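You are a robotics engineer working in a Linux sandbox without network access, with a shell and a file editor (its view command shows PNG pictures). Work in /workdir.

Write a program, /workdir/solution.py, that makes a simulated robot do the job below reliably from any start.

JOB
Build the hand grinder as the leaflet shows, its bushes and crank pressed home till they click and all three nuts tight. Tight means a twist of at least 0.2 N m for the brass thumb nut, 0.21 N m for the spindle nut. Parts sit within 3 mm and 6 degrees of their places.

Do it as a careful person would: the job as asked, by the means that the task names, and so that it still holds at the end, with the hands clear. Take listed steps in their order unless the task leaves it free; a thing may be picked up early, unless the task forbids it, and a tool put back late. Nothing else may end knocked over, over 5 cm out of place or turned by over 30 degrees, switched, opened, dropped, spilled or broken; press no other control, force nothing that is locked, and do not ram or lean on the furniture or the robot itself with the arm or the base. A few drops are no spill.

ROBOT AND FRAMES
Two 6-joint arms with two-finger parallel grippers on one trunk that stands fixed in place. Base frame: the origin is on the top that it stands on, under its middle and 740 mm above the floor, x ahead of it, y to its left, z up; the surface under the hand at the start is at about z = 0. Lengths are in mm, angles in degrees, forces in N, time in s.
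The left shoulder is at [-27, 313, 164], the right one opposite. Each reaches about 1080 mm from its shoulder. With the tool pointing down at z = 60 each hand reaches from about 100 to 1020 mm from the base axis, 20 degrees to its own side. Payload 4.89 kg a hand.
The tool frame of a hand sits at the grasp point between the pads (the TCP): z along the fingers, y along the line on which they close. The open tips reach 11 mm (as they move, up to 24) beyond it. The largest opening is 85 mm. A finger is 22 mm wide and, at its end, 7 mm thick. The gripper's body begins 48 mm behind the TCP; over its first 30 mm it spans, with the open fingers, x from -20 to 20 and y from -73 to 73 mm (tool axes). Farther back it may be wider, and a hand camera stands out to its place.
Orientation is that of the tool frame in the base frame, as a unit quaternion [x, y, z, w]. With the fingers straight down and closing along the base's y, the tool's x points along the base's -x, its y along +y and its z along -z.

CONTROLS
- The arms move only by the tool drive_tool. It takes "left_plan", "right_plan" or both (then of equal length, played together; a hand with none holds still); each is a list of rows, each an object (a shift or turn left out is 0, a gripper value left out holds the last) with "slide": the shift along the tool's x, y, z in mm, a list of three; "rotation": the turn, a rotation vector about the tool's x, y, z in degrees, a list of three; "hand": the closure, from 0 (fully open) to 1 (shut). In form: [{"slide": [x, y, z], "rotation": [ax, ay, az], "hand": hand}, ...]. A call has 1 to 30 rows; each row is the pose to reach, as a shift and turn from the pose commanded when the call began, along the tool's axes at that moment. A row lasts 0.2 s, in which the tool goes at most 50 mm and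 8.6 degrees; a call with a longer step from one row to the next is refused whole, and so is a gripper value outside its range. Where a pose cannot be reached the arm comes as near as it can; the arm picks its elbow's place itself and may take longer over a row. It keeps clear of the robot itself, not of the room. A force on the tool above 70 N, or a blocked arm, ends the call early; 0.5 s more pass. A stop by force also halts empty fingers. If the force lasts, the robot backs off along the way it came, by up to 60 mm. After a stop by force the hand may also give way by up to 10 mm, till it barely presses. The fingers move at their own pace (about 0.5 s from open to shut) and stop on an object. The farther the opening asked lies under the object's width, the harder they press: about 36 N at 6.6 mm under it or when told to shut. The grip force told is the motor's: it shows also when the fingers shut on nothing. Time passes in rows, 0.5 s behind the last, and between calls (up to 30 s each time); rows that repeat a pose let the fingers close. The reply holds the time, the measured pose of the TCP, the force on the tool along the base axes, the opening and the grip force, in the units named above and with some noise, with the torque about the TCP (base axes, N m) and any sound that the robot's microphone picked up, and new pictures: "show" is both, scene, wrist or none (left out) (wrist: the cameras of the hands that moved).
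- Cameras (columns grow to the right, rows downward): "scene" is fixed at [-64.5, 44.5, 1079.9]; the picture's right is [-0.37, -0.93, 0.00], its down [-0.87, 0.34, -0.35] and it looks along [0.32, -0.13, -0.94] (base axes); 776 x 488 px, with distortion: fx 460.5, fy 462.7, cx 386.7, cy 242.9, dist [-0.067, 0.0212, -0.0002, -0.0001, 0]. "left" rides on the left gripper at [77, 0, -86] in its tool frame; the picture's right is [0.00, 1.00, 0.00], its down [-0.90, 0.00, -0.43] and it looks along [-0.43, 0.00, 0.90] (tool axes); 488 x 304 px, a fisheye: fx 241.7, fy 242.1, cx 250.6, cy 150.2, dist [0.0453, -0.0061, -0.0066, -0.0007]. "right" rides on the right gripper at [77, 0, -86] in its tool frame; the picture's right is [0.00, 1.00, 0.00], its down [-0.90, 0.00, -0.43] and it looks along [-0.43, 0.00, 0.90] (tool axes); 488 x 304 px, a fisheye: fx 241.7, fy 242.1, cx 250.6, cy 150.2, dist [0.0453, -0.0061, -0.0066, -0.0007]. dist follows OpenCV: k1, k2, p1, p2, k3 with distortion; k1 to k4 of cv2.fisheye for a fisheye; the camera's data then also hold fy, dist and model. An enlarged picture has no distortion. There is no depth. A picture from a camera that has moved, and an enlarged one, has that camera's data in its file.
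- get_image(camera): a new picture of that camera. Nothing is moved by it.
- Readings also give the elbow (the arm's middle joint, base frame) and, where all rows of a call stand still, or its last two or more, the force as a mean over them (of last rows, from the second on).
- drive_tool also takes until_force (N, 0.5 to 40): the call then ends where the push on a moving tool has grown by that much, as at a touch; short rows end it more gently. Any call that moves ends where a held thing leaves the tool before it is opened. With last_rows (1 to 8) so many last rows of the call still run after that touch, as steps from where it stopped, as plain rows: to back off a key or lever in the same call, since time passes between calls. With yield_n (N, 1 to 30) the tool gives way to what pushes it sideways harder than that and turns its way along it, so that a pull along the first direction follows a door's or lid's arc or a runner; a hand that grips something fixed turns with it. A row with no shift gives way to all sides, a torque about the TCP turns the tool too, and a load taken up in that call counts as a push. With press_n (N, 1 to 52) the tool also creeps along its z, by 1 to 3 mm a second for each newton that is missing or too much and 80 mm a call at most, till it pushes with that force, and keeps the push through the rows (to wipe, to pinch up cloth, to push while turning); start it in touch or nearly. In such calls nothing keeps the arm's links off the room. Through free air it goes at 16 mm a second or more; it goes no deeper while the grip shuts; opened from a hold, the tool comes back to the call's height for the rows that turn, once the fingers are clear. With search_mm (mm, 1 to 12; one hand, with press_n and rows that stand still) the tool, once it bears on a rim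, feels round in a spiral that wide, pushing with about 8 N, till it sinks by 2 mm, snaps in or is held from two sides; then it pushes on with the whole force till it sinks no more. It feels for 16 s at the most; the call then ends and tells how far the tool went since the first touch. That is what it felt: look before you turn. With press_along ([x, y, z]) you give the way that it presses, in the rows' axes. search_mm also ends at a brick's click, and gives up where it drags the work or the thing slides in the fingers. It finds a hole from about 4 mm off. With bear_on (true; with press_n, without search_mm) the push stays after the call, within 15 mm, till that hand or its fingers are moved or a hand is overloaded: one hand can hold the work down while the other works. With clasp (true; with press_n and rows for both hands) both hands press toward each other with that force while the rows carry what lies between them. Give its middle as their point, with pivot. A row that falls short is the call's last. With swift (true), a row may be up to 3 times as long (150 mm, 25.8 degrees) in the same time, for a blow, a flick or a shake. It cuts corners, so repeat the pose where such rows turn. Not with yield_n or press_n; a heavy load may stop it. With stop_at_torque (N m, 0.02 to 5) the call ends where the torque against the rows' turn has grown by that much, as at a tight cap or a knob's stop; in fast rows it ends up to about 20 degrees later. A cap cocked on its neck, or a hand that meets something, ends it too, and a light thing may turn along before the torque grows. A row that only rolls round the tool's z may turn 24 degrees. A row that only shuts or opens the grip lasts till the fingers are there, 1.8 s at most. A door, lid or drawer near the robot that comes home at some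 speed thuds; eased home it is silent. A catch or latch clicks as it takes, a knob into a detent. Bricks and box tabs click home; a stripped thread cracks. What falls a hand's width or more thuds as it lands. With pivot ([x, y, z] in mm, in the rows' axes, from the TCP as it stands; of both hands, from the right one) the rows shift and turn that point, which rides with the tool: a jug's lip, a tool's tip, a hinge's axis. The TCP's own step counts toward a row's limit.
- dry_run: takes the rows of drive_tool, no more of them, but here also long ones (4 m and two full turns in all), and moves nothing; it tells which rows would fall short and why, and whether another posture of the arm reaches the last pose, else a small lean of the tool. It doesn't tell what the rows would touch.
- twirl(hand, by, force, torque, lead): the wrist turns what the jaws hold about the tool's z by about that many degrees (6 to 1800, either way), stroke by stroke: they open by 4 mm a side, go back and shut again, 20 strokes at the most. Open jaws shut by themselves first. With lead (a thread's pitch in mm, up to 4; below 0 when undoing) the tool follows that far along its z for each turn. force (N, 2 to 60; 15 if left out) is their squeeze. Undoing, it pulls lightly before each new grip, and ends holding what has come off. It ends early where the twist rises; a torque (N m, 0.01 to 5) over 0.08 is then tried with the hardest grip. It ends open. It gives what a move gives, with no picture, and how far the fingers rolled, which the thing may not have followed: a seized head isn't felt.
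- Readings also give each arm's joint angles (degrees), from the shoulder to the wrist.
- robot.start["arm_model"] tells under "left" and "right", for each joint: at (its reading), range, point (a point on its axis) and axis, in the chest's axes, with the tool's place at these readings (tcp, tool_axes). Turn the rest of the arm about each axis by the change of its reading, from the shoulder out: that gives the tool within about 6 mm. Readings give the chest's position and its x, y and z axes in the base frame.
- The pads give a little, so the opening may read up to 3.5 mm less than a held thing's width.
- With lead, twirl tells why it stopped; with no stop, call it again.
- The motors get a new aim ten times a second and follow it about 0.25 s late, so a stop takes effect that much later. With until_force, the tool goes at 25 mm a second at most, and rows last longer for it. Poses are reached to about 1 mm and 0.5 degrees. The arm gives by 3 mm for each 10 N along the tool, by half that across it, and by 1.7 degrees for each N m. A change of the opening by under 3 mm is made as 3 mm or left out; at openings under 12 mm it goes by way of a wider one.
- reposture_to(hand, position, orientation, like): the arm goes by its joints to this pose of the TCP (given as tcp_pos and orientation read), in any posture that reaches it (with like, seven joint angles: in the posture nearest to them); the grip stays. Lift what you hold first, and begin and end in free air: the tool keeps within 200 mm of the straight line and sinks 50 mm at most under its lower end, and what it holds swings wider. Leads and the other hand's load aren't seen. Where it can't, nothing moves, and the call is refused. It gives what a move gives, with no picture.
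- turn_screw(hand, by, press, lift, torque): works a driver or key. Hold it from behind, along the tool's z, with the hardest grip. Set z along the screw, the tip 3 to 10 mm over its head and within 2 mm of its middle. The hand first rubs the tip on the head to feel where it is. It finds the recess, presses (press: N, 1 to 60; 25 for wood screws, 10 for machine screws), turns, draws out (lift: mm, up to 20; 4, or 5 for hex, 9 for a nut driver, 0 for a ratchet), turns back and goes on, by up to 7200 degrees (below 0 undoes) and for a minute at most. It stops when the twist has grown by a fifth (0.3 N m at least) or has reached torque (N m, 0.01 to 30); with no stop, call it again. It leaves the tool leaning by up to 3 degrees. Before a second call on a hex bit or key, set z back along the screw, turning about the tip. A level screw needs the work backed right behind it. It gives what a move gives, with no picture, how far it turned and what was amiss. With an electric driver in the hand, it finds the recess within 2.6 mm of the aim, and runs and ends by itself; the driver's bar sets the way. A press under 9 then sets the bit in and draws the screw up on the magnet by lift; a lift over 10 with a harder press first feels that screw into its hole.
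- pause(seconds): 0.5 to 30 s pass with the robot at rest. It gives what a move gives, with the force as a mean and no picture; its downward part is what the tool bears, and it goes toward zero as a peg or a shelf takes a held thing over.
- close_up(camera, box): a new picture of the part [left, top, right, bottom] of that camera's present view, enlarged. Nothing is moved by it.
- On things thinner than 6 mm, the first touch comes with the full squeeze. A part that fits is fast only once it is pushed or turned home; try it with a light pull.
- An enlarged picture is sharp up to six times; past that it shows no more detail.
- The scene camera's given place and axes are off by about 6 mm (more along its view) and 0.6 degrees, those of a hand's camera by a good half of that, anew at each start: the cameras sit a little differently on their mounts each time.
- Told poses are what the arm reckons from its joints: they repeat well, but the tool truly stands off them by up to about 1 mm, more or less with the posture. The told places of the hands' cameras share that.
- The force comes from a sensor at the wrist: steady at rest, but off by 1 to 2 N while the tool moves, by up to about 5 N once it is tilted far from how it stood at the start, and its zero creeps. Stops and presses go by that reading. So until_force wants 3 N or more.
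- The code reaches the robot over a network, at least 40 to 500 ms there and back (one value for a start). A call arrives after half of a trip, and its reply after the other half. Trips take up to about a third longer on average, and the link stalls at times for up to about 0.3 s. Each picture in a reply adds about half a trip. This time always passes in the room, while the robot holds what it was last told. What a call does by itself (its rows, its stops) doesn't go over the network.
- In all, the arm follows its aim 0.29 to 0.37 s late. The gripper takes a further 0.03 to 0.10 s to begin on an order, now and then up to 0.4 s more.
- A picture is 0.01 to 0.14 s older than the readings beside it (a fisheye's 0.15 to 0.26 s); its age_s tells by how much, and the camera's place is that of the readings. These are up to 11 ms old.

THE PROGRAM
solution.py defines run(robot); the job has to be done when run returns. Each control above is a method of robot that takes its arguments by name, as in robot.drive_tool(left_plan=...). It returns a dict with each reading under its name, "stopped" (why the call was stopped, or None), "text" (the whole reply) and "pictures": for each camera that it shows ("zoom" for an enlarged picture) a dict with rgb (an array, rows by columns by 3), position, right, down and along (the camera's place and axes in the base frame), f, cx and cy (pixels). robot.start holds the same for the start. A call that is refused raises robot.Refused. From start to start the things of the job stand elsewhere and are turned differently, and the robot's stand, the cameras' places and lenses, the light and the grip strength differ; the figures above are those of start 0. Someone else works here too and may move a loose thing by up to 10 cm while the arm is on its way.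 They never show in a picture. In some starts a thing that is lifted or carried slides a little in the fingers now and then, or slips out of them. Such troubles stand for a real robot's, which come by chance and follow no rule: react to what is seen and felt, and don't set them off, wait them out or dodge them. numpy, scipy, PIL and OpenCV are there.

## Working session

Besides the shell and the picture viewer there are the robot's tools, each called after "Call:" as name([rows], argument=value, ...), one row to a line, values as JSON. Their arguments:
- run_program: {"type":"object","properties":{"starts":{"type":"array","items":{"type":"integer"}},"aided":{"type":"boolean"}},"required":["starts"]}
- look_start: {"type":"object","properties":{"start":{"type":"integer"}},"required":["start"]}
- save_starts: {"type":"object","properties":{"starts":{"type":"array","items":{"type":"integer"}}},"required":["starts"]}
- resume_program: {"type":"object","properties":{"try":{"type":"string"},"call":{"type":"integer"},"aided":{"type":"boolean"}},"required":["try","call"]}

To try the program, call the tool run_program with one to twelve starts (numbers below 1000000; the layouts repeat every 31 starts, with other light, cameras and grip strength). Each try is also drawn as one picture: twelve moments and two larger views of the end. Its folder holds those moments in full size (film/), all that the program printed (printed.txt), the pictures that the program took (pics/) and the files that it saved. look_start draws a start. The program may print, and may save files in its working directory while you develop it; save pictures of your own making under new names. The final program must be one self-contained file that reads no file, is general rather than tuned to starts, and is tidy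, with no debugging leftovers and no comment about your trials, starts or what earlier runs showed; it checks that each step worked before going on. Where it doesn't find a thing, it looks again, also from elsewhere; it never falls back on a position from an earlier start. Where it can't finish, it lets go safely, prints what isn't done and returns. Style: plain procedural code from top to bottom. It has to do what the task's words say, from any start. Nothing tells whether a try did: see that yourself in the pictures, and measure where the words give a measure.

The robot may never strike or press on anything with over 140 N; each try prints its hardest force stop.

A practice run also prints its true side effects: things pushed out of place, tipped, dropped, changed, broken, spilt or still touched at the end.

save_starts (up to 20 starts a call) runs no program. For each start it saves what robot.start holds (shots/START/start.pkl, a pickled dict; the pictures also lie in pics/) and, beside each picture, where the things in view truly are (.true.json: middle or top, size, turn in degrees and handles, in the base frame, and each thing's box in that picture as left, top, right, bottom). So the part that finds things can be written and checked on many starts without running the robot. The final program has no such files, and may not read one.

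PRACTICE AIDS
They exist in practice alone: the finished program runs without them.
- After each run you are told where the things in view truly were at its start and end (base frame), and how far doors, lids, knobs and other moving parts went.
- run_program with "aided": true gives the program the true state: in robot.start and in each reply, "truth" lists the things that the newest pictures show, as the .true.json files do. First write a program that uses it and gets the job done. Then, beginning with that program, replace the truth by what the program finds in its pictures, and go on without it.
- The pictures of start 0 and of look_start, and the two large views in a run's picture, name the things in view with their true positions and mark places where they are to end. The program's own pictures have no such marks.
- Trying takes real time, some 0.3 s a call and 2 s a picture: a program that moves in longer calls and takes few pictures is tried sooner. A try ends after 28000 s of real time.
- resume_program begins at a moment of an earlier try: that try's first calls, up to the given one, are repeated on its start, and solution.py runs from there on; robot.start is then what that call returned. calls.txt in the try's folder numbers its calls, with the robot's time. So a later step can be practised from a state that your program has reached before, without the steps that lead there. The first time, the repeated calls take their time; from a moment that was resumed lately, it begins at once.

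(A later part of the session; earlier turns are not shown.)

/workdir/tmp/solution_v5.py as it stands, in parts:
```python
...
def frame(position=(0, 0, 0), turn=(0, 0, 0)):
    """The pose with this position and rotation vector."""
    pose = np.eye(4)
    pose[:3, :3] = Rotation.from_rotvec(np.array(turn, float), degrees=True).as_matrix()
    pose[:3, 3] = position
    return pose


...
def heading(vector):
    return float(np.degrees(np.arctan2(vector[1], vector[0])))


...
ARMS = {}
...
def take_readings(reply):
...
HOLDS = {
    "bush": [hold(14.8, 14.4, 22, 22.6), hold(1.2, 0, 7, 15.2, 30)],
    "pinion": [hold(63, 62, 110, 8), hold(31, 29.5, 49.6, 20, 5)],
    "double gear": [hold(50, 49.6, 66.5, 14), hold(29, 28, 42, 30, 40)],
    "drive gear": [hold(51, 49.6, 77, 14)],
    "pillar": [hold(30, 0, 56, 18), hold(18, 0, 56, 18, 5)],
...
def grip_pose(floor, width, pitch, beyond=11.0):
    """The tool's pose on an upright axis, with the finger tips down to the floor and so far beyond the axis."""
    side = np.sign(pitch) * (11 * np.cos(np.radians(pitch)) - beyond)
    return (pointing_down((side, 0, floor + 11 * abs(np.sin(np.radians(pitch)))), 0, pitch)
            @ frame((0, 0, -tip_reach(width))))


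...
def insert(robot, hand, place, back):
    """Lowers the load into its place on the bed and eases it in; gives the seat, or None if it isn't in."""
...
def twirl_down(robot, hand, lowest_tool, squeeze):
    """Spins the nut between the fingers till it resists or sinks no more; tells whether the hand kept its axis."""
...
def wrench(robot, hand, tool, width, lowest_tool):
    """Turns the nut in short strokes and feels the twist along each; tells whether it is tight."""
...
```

View /workdir/tmp/b.png

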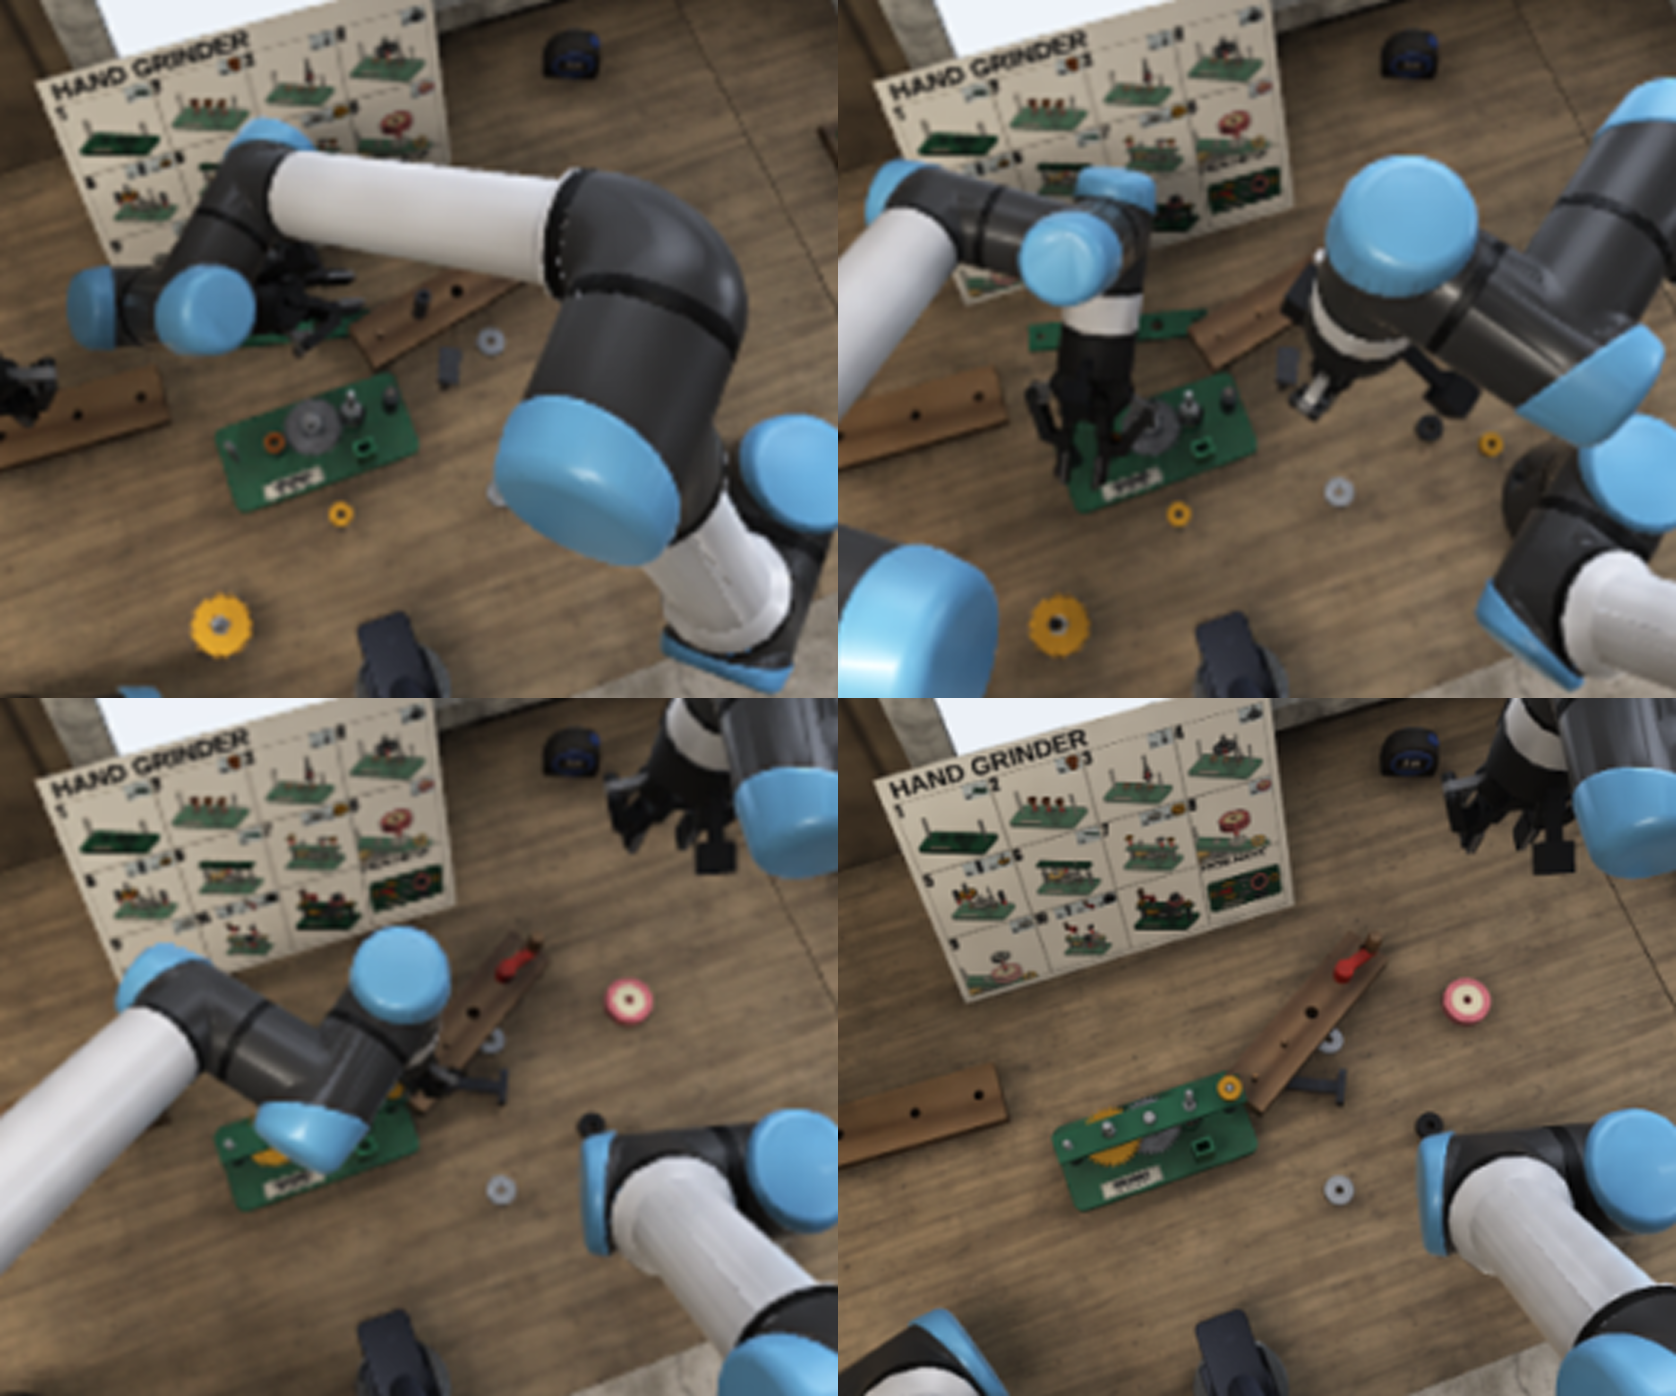

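View /workdir/tmp/c.png

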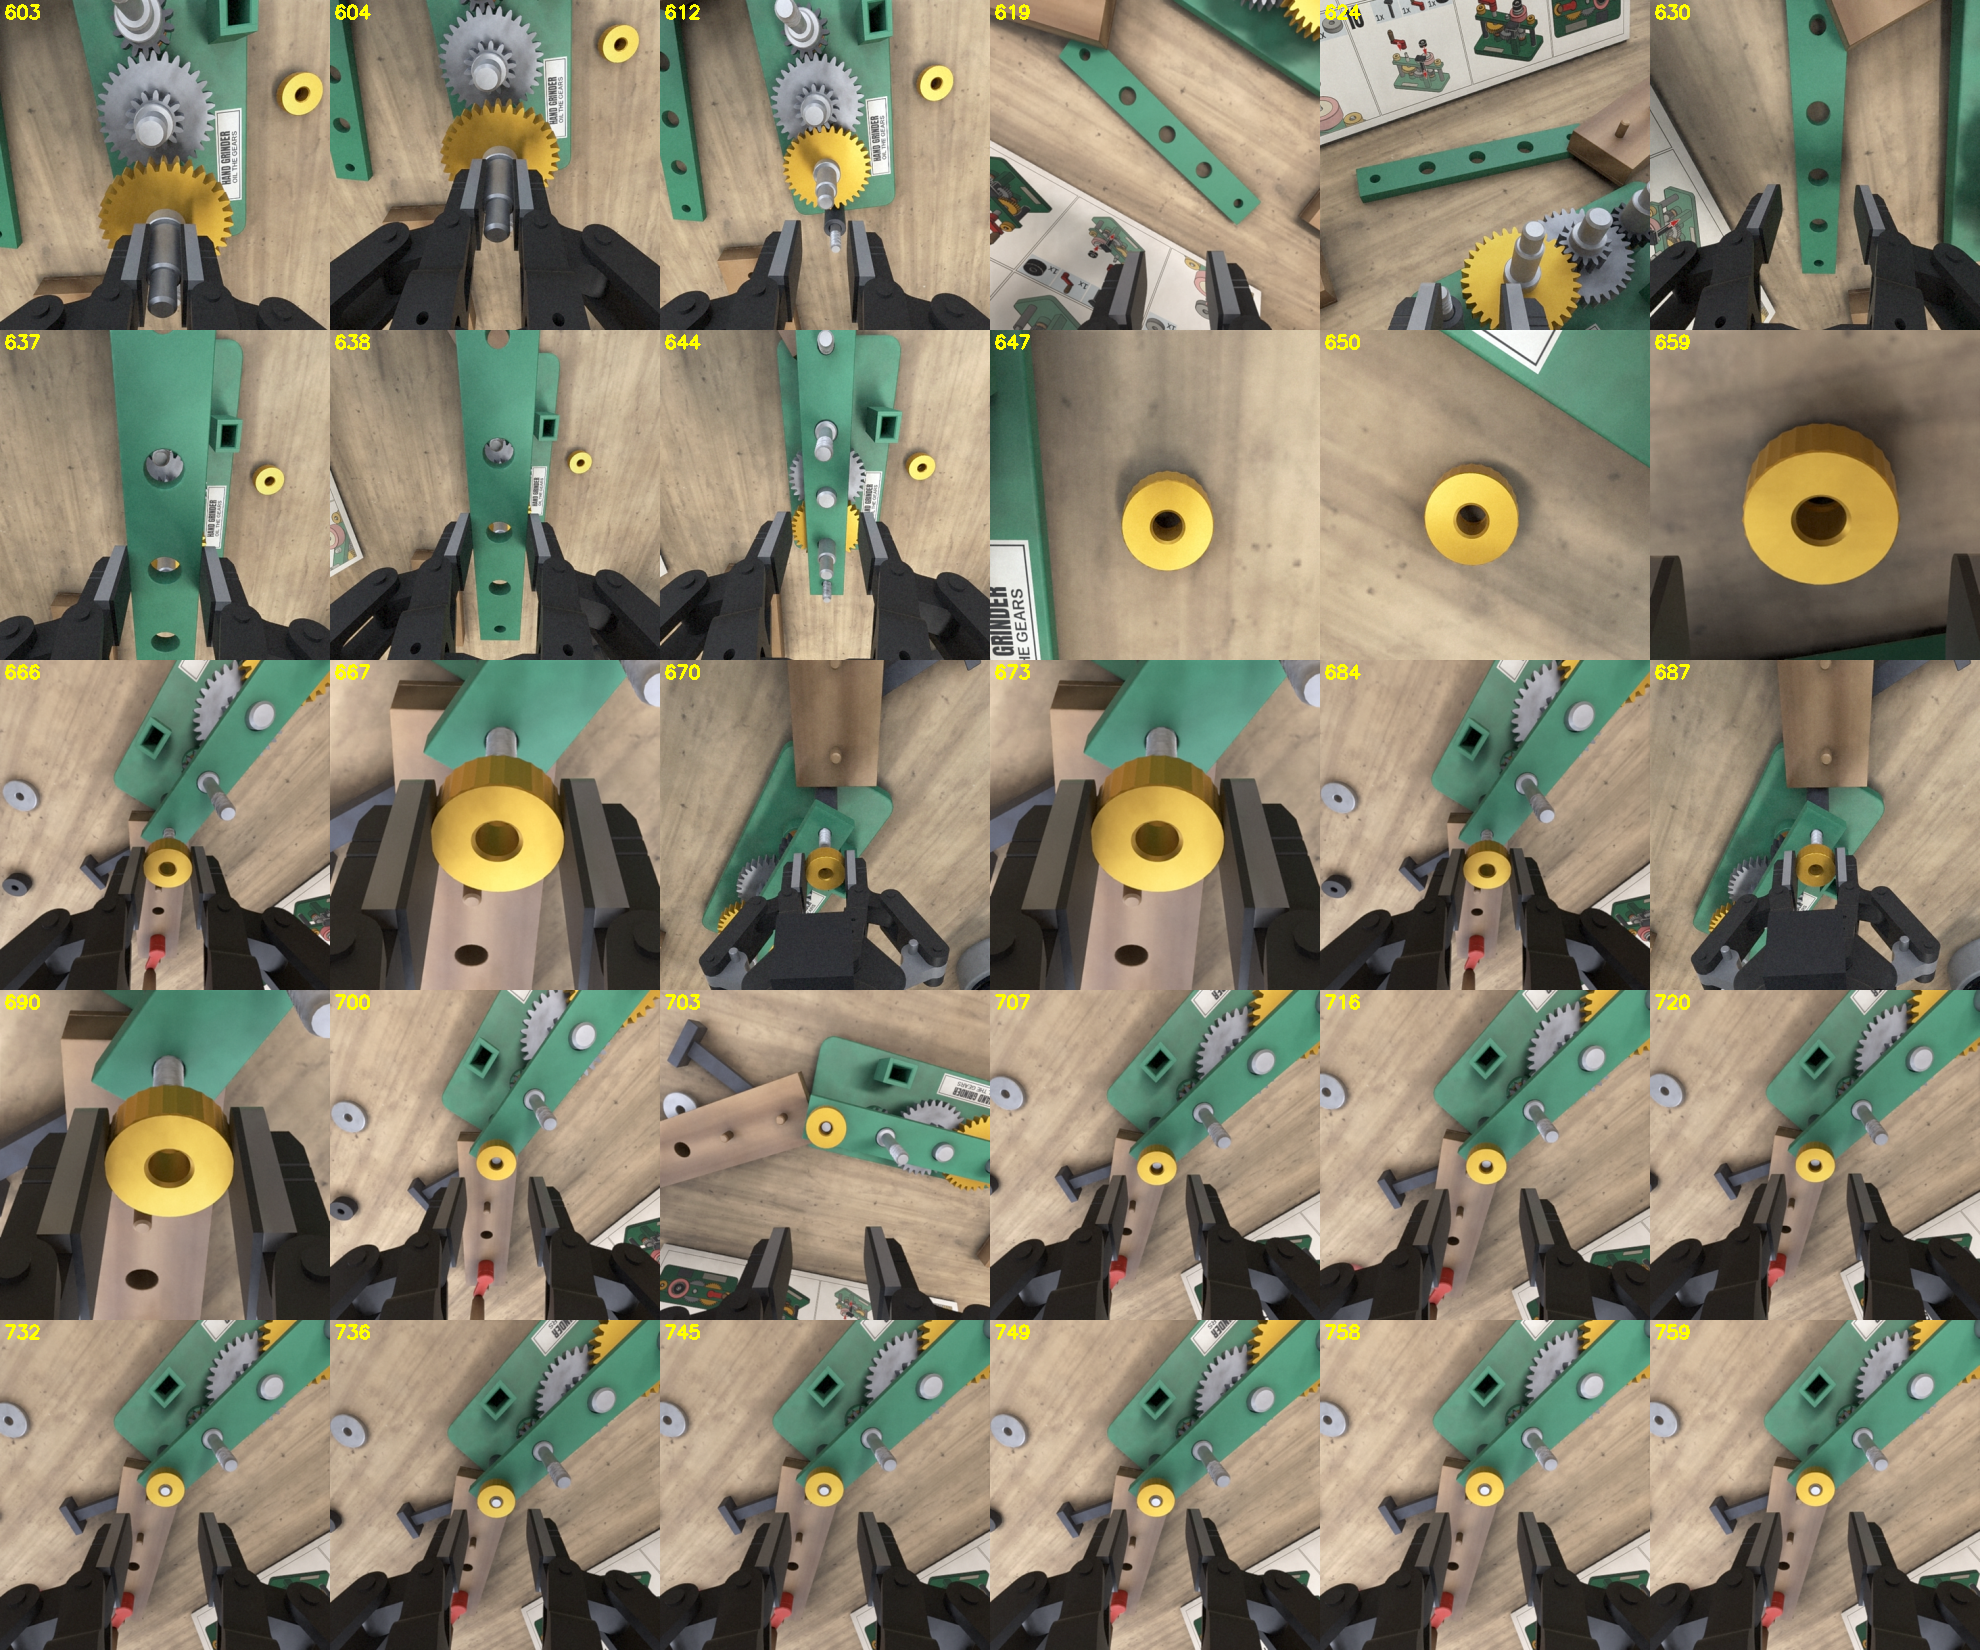

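View /workdir/tmp/a.png

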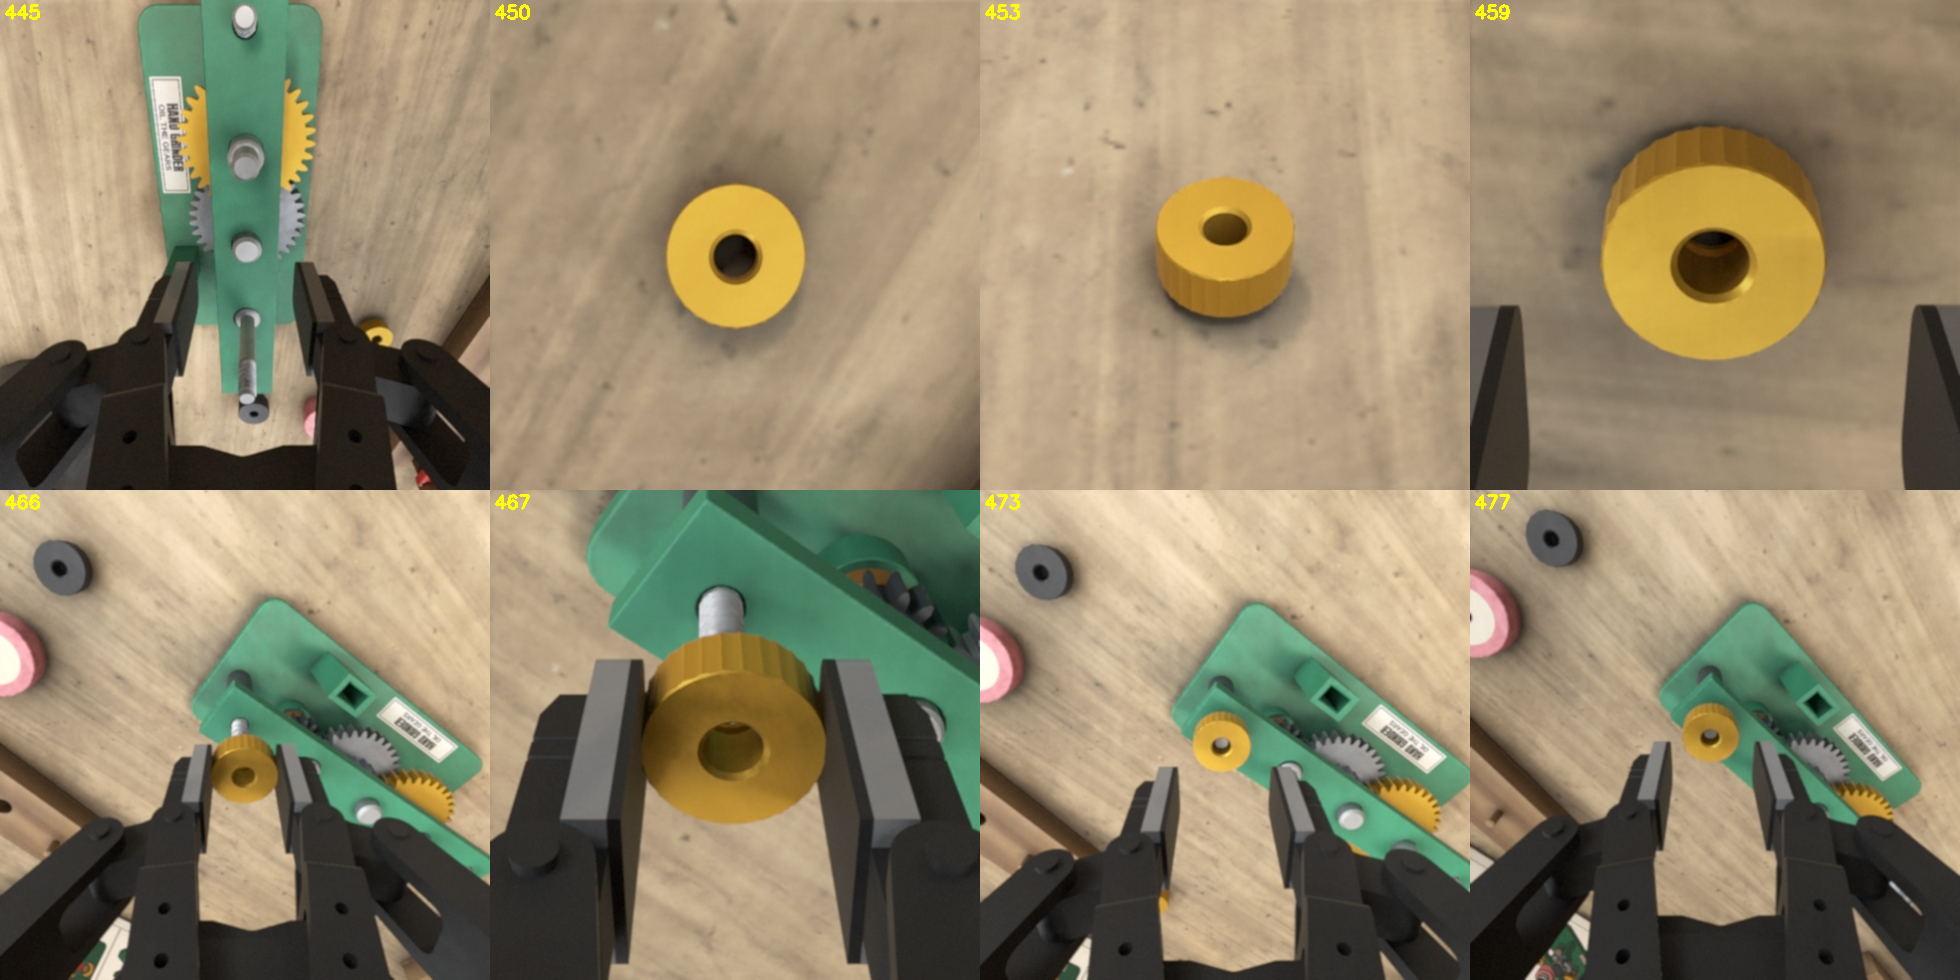

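```bash
cd /workdir; cp solution.py tmp/solution_v5.py; cat dev/lib.py | head -20; cat > solution.py <<'E'
import sys; sys.path.insert(0,'/workdir/tmp')
import traceback, numpy as np
import solution_v5 as S
class R:
    def __init__(s,r): s.r=r; s.Refused=r.Refused; s.start=r.start; s.n=0
    def __getattr__(s,k):
        f=getattr(s.r,k)
        def g(**kw):
            h=kw.get('hand') or ('left' if 'left_plan' in kw else 'right'); rows=kw.get(h+'_plan') or [{}]
            s.n+=1
            if s.n>16: raise SystemError('enough')
            try: r=f(**kw)
            except s.Refused as e: print('REFUSED',len(rows),rows[0],e); raise
            extra=[l[:260] for l in r['text'].split('\n') if l and not l.startswith(('left','right','chest','t:','truth','stops so far','hardest'))]
            print(k,h,len(rows),{a:np.round(b,1).tolist() for a,b in rows[-1].items()},{a:b for a,b in kw.items() if 'plan' not in a and a!='hand'},'stopped',r['stopped'],r[h+'_tcp_pos'],'yaw',round(S.heading(S.Rotation.from_quat(r[h+'_orientation']).as_matrix()[:2,0]),1),'j',r[h+'_joint angles'][-1],'gap',r[h+'_finger_gap'],'grip',r[h+'_grip_force'],'F',r[h+'_wrist_force'],'T',r[h+'_ft_torque'][2],extra)
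            return r
        return g
def run(robot):
    robot=R(robot)
    for hand in S.SIDE: S.ARMS[hand]={'load':None}
    S.take_readings(robot.start)
    hand=min((h for h in S.SIDE if 'tool' in S.ARMS[h]),key=lambda h:S.ARMS[h]['tool'][2,3])
    a=S.ARMS[hand]; a['aim']=tool=a['tool']
    width=S.HOLDS['thumb nut'][0]['width']; low=(S.frame(dict(S.STEPS)['thumb nut'])@S.grip_pose(8,width,0))[2,3]-0.5
    print(hand,tool[:3,3],S.heading(tool[:2,0]),robot.start[hand+'_joint angles'],'gap',a['gap'],'width',width,'low',low)
    try:
        print('twirl',S.twirl_down(robot,hand,low,15))
        print('wrench',S.wrench(robot,hand,S.frame((a['tool']-tool)[:3,3])@tool,width,low))
    except Exception as e: print(repr(e))
E
sed -n 1258,1303p tmp/solution_v5.py; sed -n 1403,1442p tmp/solution_v5.py; sed -n 1475,1633p tmp/solution_v5.py; sed -n 1847,1893p tmp/solution_v5.py
```

```text
import glob,sys,pickle,time,os
_src=''.join(open(f).read() for f in sorted(glob.glob('/workdir/src/*.py')))
open('/workdir/tmp/main.py','w').write(_src)
exec(compile(_src,'/workdir/tmp/main.py','exec'))
np.set_printoptions(suppress=True,linewidth=200,precision=3)
def mkview(p,pose,tool=None,gap=85):
    rgb=p['rgb']
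    log=cv2.GaussianBlur(rgb.astype(np.float32),(0,0),0.8)
    return {'rgb':rgb,'smooth':log,'pose':pose,'f':p['f'],'centre':np.array([p['cx'],p['cy']]),'faint':0.035,'blockers':[(hand_shape(gap),tool)] if tool is not None else [],'tool':tool}
def T_of(t,R):
    T=np.eye(4);T[:3,:3]=R;T[:3,3]=t;return T
def draw(view,items,scale=2,crop=None,gamma=0.7):
    im=cv2.resize((255*(view['rgb'][:,:,::-1]/255.)**gamma).astype(np.uint8),None,fx=scale,fy=scale,interpolation=cv2.INTER_CUBIC)
    allp=[]
    for shape,pose,others in items:
        pts,tan=edges(view,shape,pose,others)
        if not len(pts): continue
        px,n=pixels_and_normals(view,apply(pose,pts),tan@pose[:3,:3].T)
        off,tr=nearest_edges(view,px,n,1.2); allp.append(px)
        for q,t in zip(px,tr):


def find_racks(views, middle):
    """The two wooden blocks, which are redder than the bench."""
    top = BENCH + (0, 0, RACK_TOP)
    labels = np.array([seen_at(view, view["label"], top) for view in views])
    plain = (labels > 0) & (labels <= LABELS.index("brown"))
    redness = sum(seen_at(view, view["redness"], top) * seen for view, seen in zip(views, plain))
    redness = np.clip(redness / ((labels > 0).sum(0) + 0.5), -0.01, 0.12)
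    redness *= (np.abs(BENCH[..., 1] - middle) < 720) * (np.abs(BENCH[..., 0] - 350) < 310)
    racks = []
    for _ in range(2):
        yaw = heading(best_rectangle(redness, (120, 33), range(0, 180, 6))[1][:2, 0])
        score, pose = best_rectangle(redness, (120, 33), yaw + np.arange(-4, 4.1))
        racks += [new_thing("rack", pose, RACK)] * bool(score > 0.02)
        redness[flat_distance(RACK[0], apply(inverse(pose), BENCH)[..., :2]) < 15] = 0
    return racks


def find_clutter(views, within):
    """Boxes round whatever the views show on the bench that isn't accounted for."""
    grid = BENCH[::2, ::2]
    heights, filled = np.zeros(grid.shape[:2]), within(grid)
    for z in range(4, 280, 12):
        wood, other = votes(views, grid + (0, 0, z))
        filled = filled & (other > 3 * wood) & (other > (z > 100))
        filled = cv2.morphologyEx(np.uint8(filled), cv2.MORPH_OPEN, np.ones((2, 2) if z > 4 else (3, 3))) > 0
        heights[filled] = z + 10
    count, labels = cv2.connectedComponents(np.uint8(heights > 0))
    boxes = []
    for patch in (labels == k for k in range(1, count)):
        middle, sides, yaw = cv2.minAreaRect(np.float32(grid[patch][:, :2] - CELL))
        box = bar(*np.divide(sides, 2) + 2 * CELL, 0, np.percentile(heights[patch], 85), "paper", corner=min(sides) / 4)
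        boxes.append(new_thing("clutter", frame((*middle, 0), (0, 0, yaw)), [box]))
    return boxes


# ------------------------------------------------------------------ keeping track of the bench

SPREAD = 680.0  # the parts of the job lie no farther than this to either side of the bed


def forget(thing):
    THINGS[:] = [other for other in THINGS if other is not thing]




def take_stock(views, middle, radius, wanted=()):
    """Brings the list of things up to what the views show round a spot; gives the parts that are new.

    What is doubtful is first taken for one of the wanted parts.
    """
    def within(points):
        return np.linalg.norm((points - middle)[..., :2], axis=-1) < radius

    unexplained(views, [])
    for thing in standing():
        centre = bulk(thing)[0]
        if thing["name"] in SEATS and within(centre) and any(shows(view, centre[None]) for view in views):
            doubtful = wanted and (thing["sure"] < 0.6 or thing["name"] not in dict(TO_DO))
            if doubtful or compare(views, thing["name"], thing["pose"], 4)["sure"] < 0.3:
                forget(thing)
    unexplained(views, known(), 0.1)
    parts = find_parts(views, wanted, lambda at: within(at) and open_bench(at))
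    explain(views, known())
    parts += find_parts(views, list(dict(TO_DO)), lambda at: within(at) and open_bench(at))
    for box in named("clutter"):
        wood, other = votes(views, (box["pose"][:3, 3] + 5 * UP)[None, None])
        if wood > 1 + other or any(size((bulk(box)[0] - bulk(part)[0])[:2]) < 20 for part in parts):
            forget(box)
    explain(views, named("clutter"))
    THINGS.extend(parts + find_clutter(views, lambda at: within(at) & open_bench(at, 1200)))
    return parts


def restock(robot, middle, radius, wanted=()):
    """Looks at the bench round a spot again; gives the parts that are new."""
    far, bed = min(220 + radius / 2, 380), named("bed")[0]
    points = bench_points(middle, radius, far / 10)
    points[distance(bed["shape"], apply(inverse(bed["pose"]), points)) < 0, 2] += 14
    points = points[distance(bed["shape"], apply(inverse(bed["pose"]), points)) > 5]
    views = watch(robot, points, far, least=2, blockers=[(bed["shape"], bed["pose"])])
    return take_stock(views, middle, radius + 20, wanted) if views else []




def survey(robot, views=()):
    """Looks the whole bench over, calibrates the cameras on the bed and finds anew all that stands there."""
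    for thing in standing(*named("unknown"), *named("wall"), *named("leaflet")):
        thing["name"] = "glimpse"
    for radius in (600, 1100):
        views = watch(robot, bench_points((250, 0), radius, 50), 460, views, 8)
        bed = find_bed(views)
        if bed and bed["sure"] > 0.6:
            break
    if not bed:
        raise Trouble("the bed isn't found")
    THINGS.append(bed)
    middle = bed["pose"][:3, 3]
    views = watch(robot, bench_points(middle, 900, 50), 460, views, 4)
    unexplained(views, [])
    beyond = [bar(half, 1000, 0, high, "paper", 1060 - half, middle[1] + side * (SPREAD + 1020))
              for half, high in ((300, 275), (450, 90)) for side in (-1, 1)]
    THINGS[:] = [bed, new_thing("unknown", frame(), beyond), wall_at(find_wall(views)),
                 *find_leaflet(views, middle[1]), *named("glimpse")]
    for hand in sorted(SIDE, key=lambda hand: size(middle - foot(hand))):
        if size(middle - foot(hand)) < 850 and not is_calibrated(hand):
            make_way(robot, hand, [middle])
            calibrate(robot, hand, bed)
    for view in views:
        view.update(pose=view["tool"] @ ARMS[view["hand"]]["mount"], slack=ARMS[view["hand"]]["slack"] + 0.5)
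    THINGS[:] = standing(*named("glimpse")) + find_racks(views, middle[1])
    take_stock(views, middle, 1300)


def stands_out(view, part):
    """Whether little of a part's own colour lies round it, so that it isn't just a patch on a larger thing."""
    pixel = size(bulk(part)[0] - view["pose"][:3, 3]) / view["f"]
    inner, outer = np.zeros((2, *view["label"].shape), np.uint8)
    for _, polygon in patches(view, part["shape"], part["pose"]):
        fill(inner, polygon, 1, int(2 / pixel) + 1)
        fill(outer, polygon, 1, int(10 / pixel) + 2)
    ring = view["left"][outer > inner]
    return (WORTH[MAIN_COLOUR.get(part["name"], "grey")][ring] > 0.6).sum() < 0.3 * len(ring)


def settle(views, part, guess, faces, leaning, turn):
    """Draws a guess, turned a little, onto the edges; gives how well edges and outline agree, and the pose."""
    name, level = part["name"], abs(guess["pose"][2, 2]) > 0.999 and not leaning
    if not (level and name in ROUND):
        guess = turned_to_fit(views, guess, np.eye(3) if leaning else [UP], (10, 5, 2))
    middle, low = apply(guess["pose"], part_skin(name).mean(0)), underside(name, guess["pose"])
    firm = [z for z in faces if not leaning and abs(low - z) < (2.5 if level else 6)]
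    part["pose"] = frame(middle, turn * UP) @ frame(-middle) @ raised(guess["pose"], firm[0] - low if firm else 0)
    give = (4, 4, 0.1, 0.01, 0.01) if firm and level else (4, 4, 4, 4, 4) if leaning else (4, 4, 4, 1, 1)
    if not level:
        shafts, wheels = ([p for p in part["shape"] if bool(p["teeth"]) == toothed] for toothed in (False, True))
        for reach in (4, 2):
            others = neighbours(part) + [(wheels, part["pose"])]
            part["pose"] = fit(views, shafts, part["pose"], np.array([*give, 4]), others=others, reach=reach)
    agreed = measure(views, part, 2 * level, (*give, 0.01 if level and name in ROUND else 4))
    return agreed, compare(views, name, part["pose"], 2)["sure"], part["pose"]


def resting_guesses(views, part, middle, heights, faces):
    """The best guesses at a part that rests in one of its own ways near this middle."""
    name, guesses = part["name"], {}
    for pose, _ in resting_poses(name):
        guess = compare(views, name, frame(middle * (1, 1, 0)) @ pose, 20, heights, 1.8)
        rest = tuple(np.round(pose[2, :3], 2))
        guesses[rest] = max(guesses.get(rest, guess), guess, key=merit)
    upright = grounded(name, guesses[0, 0, 1]["pose"])
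    return [*sorted(guesses.values(), key=merit, reverse=True)[:2], compare(views, name, part["pose"], 6),
            *(compare(views, name, raised(upright, z), 14) for z in faces)]


def leaning_guesses(views, name, middle, heights):
    """The best guesses at a part that leans on something near this middle, in whatever way."""
    spins = (0,) if name in ROUND else range(0, 360, 90)
    poses = [frame(middle * (1, 1, 0), yaw * UP) @ resting(name, tilt, spin)
             for tilt, spin, yaw in product(range(14, 180, 14), spins, range(0, 360, 24))]
    guesses = [compare(views, name, pose, 45, heights[::2], 2.4) for pose in poses]
    guesses = [turned_to_fit(views, guess, np.eye(3), (8, 4), (-3, 0, 3))
               for guess in sorted(guesses, key=merit, reverse=True)[:8]]
    return sorted(guesses, key=merit, reverse=True)[:4]


def confirm(views, part):
    """Finds how a part lies in close views, by outline and then by edges; tells whether they bear it out."""
    middle, fits = apply(part["pose"], part_skin(part["name"]).mean(0)), []
    heights, faces = levels(middle, part), sorted({RACK_TOP, *floors(middle, part)})
    unexplained(views, known(part), 0.1)
    guesses = resting_guesses(views, part, middle, heights, faces)
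    for turn, guess, leaning in product((0, 6, -6), guesses, (False, True)):
        level = abs(guess["pose"][2, 2]) > 0.999
        if not (level and leaning or turn and (level or max(agreed for agreed, _, _ in fits) > 0.55)):
            fits.append(settle(views, part, guess, faces, leaning, turn))
            if fits[-1][0] > 0.75 and fits[-1][1] > 0.6:
                break
    if max(agreed for agreed, _, _ in fits) < 0.55 and neighbours(part):
        guesses = leaning_guesses(views, part["name"], middle, heights)
        leaning = [settle(views, part, guess, faces, True, 0) for guess in guesses]
        fits += [fitted for fitted in leaning if min(fitted[:2]) > 0.5]
    agreed, part["sure"], part["pose"] = max(fits, key=lambda fitted: fitted[0] + fitted[1] / 2)
    unexplained(views, named("bed") + named("leaflet"))
    return agreed > 0.66 or agreed > 0.45 and part["sure"] > 0.35 and any(stands_out(view, part) for view in views)


def inspect(robot, part):
    """Looks closely at what is taken for a part; gives the part that really is there, or None."""
    middle, radius = bulk(part)
    points = apply(part["pose"], part_skin(part["name"]))
    views = watch(robot, points[::len(points) // 16], 160 + radius, least=5, blockers=neighbours(part))
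    if not views:
        part["name"] = "clutter"
        return None
    if confirm(views, part):
        return part
    forget(part)
    found = None
    for other in take_stock(views, middle, radius + 15):
        if confirm(views, other):
            found = other if other["name"] == part["name"] else found
        else:
            other["name"] = "clutter"
    if not any(size((bulk(thing)[0] - middle)[:2]) < 25 for thing in THINGS):
        restock(robot, middle, 130)
    return found


def seat_under(part, place, limit):
    """The seat at this place of the bed in which a part stands no higher than the limit, or None."""
    local = inverse(named("bed")[0]["pose"]) @ part["pose"]
    near = size(local[:2, 3] - place[:2]) < 5 and -4 < local[2, 3] - place[2] < limit
    seats = (frame(place, (0, 0, turn)) for turn in SEATS[part["name"]][3])
    return next((seat for seat in seats if near and apart(seat, local)[1] < 12), None)


def fetch(robot, name):
    """A loose part of this name, closely measured: one that is surely seen, and the nearest to the bed."""
    middle, filled = named("bed")[0]["pose"][:3, 3], [place for done, place in STEPS[:-len(TO_DO)] if done == name]

    def cost(part):
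        return size(bulk(part)[0] - middle) + 3000 * max(0.7 - part["sure"], 0)

    for last in (False, False, True):
        for _ in range(5):
            part = named(name) and inspect(robot, min(named(name), key=cost))
            if part and all(seat_under(part, place, 4) is None for place in filled):
                return part
            forget(part)
        if not last:
            restock(robot, middle, 900, [name])
    raise Trouble(f"no {name} is found")


# ------------------------------------------------------------------ planning grips
# A hold is a stretch of a part that the pads may close on, at a place along the part's x. Its floor is
# how low the fingers may come, and its turns are those that the hand may have about it.

ANY = tuple(range(0, 360, 15))




def can_carry(robot, part, plan):
    """Whether the robot has nothing against the way that a part is to go once it is gripped."""
    hand, ends, rise, tool = plan["hand"], plan["ends"], plan["rise"], part["pose"] @ plan["grip"]
    lifted, load = frame(plan["lift"]) @ tool, (part, inverse(plan["grip"]))
    if reachable(robot, hand, [tool, lifted]):
        for _, k in islice(ranked(hand, ends, plan["width"] + 7, standing(part), plan["back"], rise), 5):
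            poses = route(hand, lifted, raised(ends[k], rise), plan["width"], load)
            if poses is None or reachable(robot, hand, [lifted, *poses, ends[k]]):
                return True
    return False


def take(robot, part, plan):
    """Grips a part as planned, if it is still there; tells whether the hand holds it."""
    hand, width = plan["hand"], plan["width"]
    arm, part["pose"] = ARMS[hand], plan["pose"]
    make_way(robot, hand, [part["pose"][:3, 3], plan["seats"][0][:3, 3]])
    if not is_calibrated(hand):
        calibrate(robot, hand, part)
    ready_hand(robot, hand, plan["gap"])
    if not travel(robot, hand, backed(part["pose"] @ plan["grip"], plan["back"])) or not can_carry(robot, part, plan):
        return False
    middle, radius = bulk(part)
    give = (1.5, 1.5, 0.1, 0.01, 0.01, 0.01 if part["name"] in ROUND else 1.5)
    if measure([look(robot, hand, middle, radius + 10)], part, 3, give) < 0.45:
        part["pose"] = plan["pose"]
        return False
    goal = part["pose"] @ plan["grip"]
    go_straight(robot, hand, backed(goal, plan["back"] - 12))
    if not go_straight(robot, hand, goal, 5, until_force=8) or apart(arm["tool"], goal)[0] < 1.5:
        set_gap(robot, hand, 0, 4)
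        if -5 < arm["gap"] - width < 2.5:
            arm["load"] = part, inverse(arm["tool"]) @ part["pose"]
            return True
    let_go(robot, hand, plan["gap"], plan["back"])
    return False


def let_go(robot, hand, gap, back):
    arm = ARMS[hand]
    arm["load"] = None
    set_gap(robot, hand, gap)
    go_straight(robot, hand, backed(arm["aim"], back), 15)
```

Call:
resume_program(try="065_start230", call=478)

```text
start 230: the program ran to its end; ended at 1047 s after 7 calls; force stops 0; side effects: none; picture: runs/066_start230/film.png
truly, at the start (base frame, mm): grinder bed middle [193.0, -187.0, 49.0], turned -100.0 degrees; drive gear middle [200.0, 99.0, 46.0], turned 42.0 degrees; double gear middle [340.0, 412.0, 31.0], turned 138.0 degrees; pinion spindle middle [158.0, 177.0, 12.0], turned 56.0 degrees; spacer pillar middle [462.0, -226.0, 50.0], turned -98.0 degrees; spacer pillar middle [454.0, -280.0, 50.0], turned -98.0 degrees; bridge bar middle [395.0, 14.0, 5.0], turned 120.0 degrees; steel flange middle [301.0, -497.0, 4.0], turned -42.0 degrees; small grindstone middle [337.0, -394.0, 8.0], turned -67.0 degrees; steel flange middle [628.0, -415.0, 4.0], turned -71.0 degrees; tool rest middle [473.0, -508.0, 42.0], turned -18.0 degrees; bronze bush middle [233.0, 274.0, 11.0], turned -87.0 degrees; bronze bush middle [295.0, -60.0, 11.0], turned -77.0 degrees; bronze bush middle [435.0, 255.0, 11.0], turned 83.0 degrees; brass thumb nut middle [440.0, -162.0, 7.0], turned -136.0 degrees; brass thumb nut middle [352.0, -282.0, 7.0], turned 8.0 degrees
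truly, at the end (base frame, mm): grinder bed middle [222.0, -168.0, 49.0], turned -85.0 degrees; drive gear middle [226.0, -121.0, 66.0], turned 3.0 degrees; double gear middle [231.0, -167.0, 54.0], turned -2.0 degrees; pinion spindle middle [235.0, -213.0, 76.0], turned -91.0 degrees; spacer pillar middle [239.0, -258.0, 43.0], turned -62.0 degrees; spacer pillar middle [222.0, -76.0, 43.0], turned -49.0 degrees; bridge bar middle [230.0, -167.0, 76.0], turned 95.0 degrees; steel flange middle [301.0, -497.0, 4.0], turned -42.0 degrees; small grindstone middle [337.0, -394.0, 8.0], turned -67.0 degrees; steel flange middle [628.0, -415.0, 4.0], turned -71.0 degrees; tool rest middle [473.0, -508.0, 42.0], turned -18.0 degrees; bronze bush middle [235.0, -213.0, 27.0], turned -129.0 degrees; bronze bush middle [226.0, -121.0, 27.0], turned -42.0 degrees; bronze bush middle [231.0, -167.0, 27.0], turned 28.0 degrees; brass thumb nut middle [440.0, -162.0, 7.0], turned -136.0 degrees; brass thumb nut middle [239.0, -259.0, 89.0], turned -145.0 degrees
right [ 240.1 -259.4  119.3] -129.84165684868475 [8.2, -38.9, 0.0, 148.8, 109.7, 90.2, -41.9] gap 34.0 width 26.6 low 112.2955261402156
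twirl right 1 {} {'by': 600.0, 'force': 15, 'torque': 0.32, 'lead': 1.25} stopped None [239.7, -259.0, 117.2] yaw 169.8 j 18.4 gap 40.5 grip 0.0 F [-0.1, 0.0, -0.2] T 0.03 ['fingers rolled: 600.0', 'strokes: 5']
twirl right 1 {} {'by': 600.0, 'force': 15, 'torque': 0.32, 'lead': 1.25} stopped None [239.9, -259.0, 115.3] yaw 109.4 j 79.3 gap 40.5 grip 0.1 F [-0.2, -0.1, -0.5] T 0.02 ['fingers rolled: 600.0', 'strokes: 5']
twirl right 1 {} {'by': 600.0, 'force': 15, 'torque': 0.32, 'lead': 1.25} stopped None [239.9, -259.1, 112.8] yaw 49.0 j 138.7 gap 39.1 grip 0.1 F [0.0, -0.5, -0.6] T 0.02 ['fingers rolled: 600.0', 'strokes: 4']
twirl right 1 {} {'by': 180.0, 'force': 15, 'torque': 0.32, 'lead': 1.25} stopped None [239.7, -259.1, 112.1] yaw 49.3 j 138.2 gap 39.1 grip 0.1 F [-0.3, -0.3, -0.3] T 0.02 ['fingers rolled: 180.0', 'strokes: 3']
twirl True
drive_tool right 2 {'hand': 0.6} {} stopped None [239.7, -259.1, 112.1] yaw 49.3 j 138.2 gap 34.5 grip 0.1 F [-0.3, -0.3, 0.0] T 0.02 []
drive_tool right 22 {'slide': [0.0, 0.0, 0.0], 'rotation': [-0.2, 1.2, 164.2]} {'until_force': 8} stopped None [240.1, -259.9, 112.1] yaw 11.6 j 175.7 gap 34.5 grip 0.0 F [0.0, 0.2, -0.1] T 0.01 []
REFUSED 3 {'slide': [0.0, 0.0, 0.0], 'rotation': [0.008207464894610298, 0.722092529003713, 133.9699803343427]} row 1 steps farther than a row can; nothing moved
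Refused('row 1 steps farther than a row can; nothing moved')
```

Call:
resume_program(try="065_start277", call=708)

```text
start 277: the program ran to its end; ended at 1355 s after 5 calls; force stops 0; side effects: none; picture: runs/067_start277/film.png
truly, at the start (base frame, mm): grinder bed middle [286.0, 0.0, 49.0], turned -90.0 degrees; drive gear middle [124.0, 160.0, 46.0], turned 14.0 degrees; double gear middle [470.0, 248.0, 31.0], turned -174.0 degrees; pinion spindle middle [288.0, 191.0, 56.0], turned 157.0 degrees; spacer pillar middle [446.0, -157.0, 50.0], turned -95.0 degrees; spacer pillar middle [441.0, -212.0, 50.0], turned -95.0 degrees; bridge bar middle [429.0, -2.0, 5.0], turned -104.0 degrees; steel flange middle [332.0, -233.0, 4.0], turned 15.0 degrees; small grindstone middle [321.0, -406.0, 8.0], turned -18.0 degrees; steel flange middle [162.0, -179.0, 4.0], turned 161.0 degrees; tool rest middle [302.0, -163.0, 42.0], turned 153.0 degrees; bronze bush middle [173.0, -91.0, 11.0], turned 63.0 degrees; bronze bush middle [201.0, 63.0, 11.0], turned -116.0 degrees; bronze bush middle [528.0, 298.0, 11.0], turned -171.0 degrees; brass thumb nut middle [154.0, -363.0, 7.0], turned -103.0 degrees; brass thumb nut middle [198.0, 1.0, 7.0], turned -71.0 degrees
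truly, at the end (base frame, mm): grinder bed middle [285.0, 0.0, 49.0], turned -90.0 degrees; drive gear middle [294.0, 46.0, 66.0], turned 30.0 degrees; double gear middle [294.0, 0.0, 54.0], turned 128.0 degrees; pinion spindle middle [294.0, -46.0, 76.0], turned 108.0 degrees; spacer pillar middle [294.0, -92.0, 43.0], turned -57.0 degrees; spacer pillar middle [294.0, 92.0, 43.0], turned -51.0 degrees; bridge bar middle [295.0, 0.0, 76.0], turned -90.0 degrees; steel flange middle [332.0, -233.0, 4.0], turned 15.0 degrees; small grindstone middle [321.0, -406.0, 8.0], turned -18.0 degrees; steel flange middle [162.0, -179.0, 4.0], turned 161.0 degrees; tool rest middle [288.0, -190.0, 9.0], turned 153.0 degrees; bronze bush middle [294.0, 0.0, 27.0], turned 61.0 degrees; bronze bush middle [294.0, -46.0, 27.0], turned -174.0 degrees; bronze bush middle [294.0, 46.0, 27.0], turned 95.0 degrees; brass thumb nut middle [154.0, -363.0, 7.0], turned -103.0 degrees; brass thumb nut middle [294.0, -92.0, 95.0], turned -119.0 degrees
left [293.5 -90.6 125. ] 134.9714912547224 [51.7, 15.3, 0.0, 106.6, 122.0, 90.2, 6.7] gap 33.8 width 26.6 low 112.2955261402156
twirl left 1 {} {'by': 600.0, 'force': 15, 'torque': 0.32, 'lead': 1.25} stopped the grip shut on nothing [292.6, -91.2, 126.4] yaw 135.0 j 6.7 gap 0.0 grip 25.5 F [0.4, -0.3, 0.8] T 0.0 ['fingers rolled: 0.0', 'strokes: 0', 'stopped: the grip shut on nothing']
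twirl True
drive_tool left 2 {'hand': 0.6} {} stopped None [292.6, -91.2, 126.4] yaw 135.0 j 6.7 gap 35.0 grip 0.1 F [0.1, 0.0, 0.3] T -0.03 []
drive_tool left 2 {'slide': [0.0, 0.0, 0.0], 'rotation': [-0.3, -0.0, 0.0]} {'until_force': 8} stopped None [292.6, -91.2, 126.4] yaw 135.0 j 6.7 gap 35.0 grip 0.0 F [0.4, -0.2, 0.3] T -0.02 []
drive_tool left 4 {'hand': 1.0} {} stopped None [292.6, -91.1, 126.6] yaw 135.0 j 6.8 gap 0.0 grip 24.9 F [0.6, -0.5, 0.7] T -0.01 []
drive_tool left 3 {'hand': 0.6} {} stopped None [292.6, -91.1, 126.6] yaw 135.0 j 6.8 gap 35.0 grip 0.0 F [0.2, -0.2, 0.6] T -0.01 []
wrench False
```

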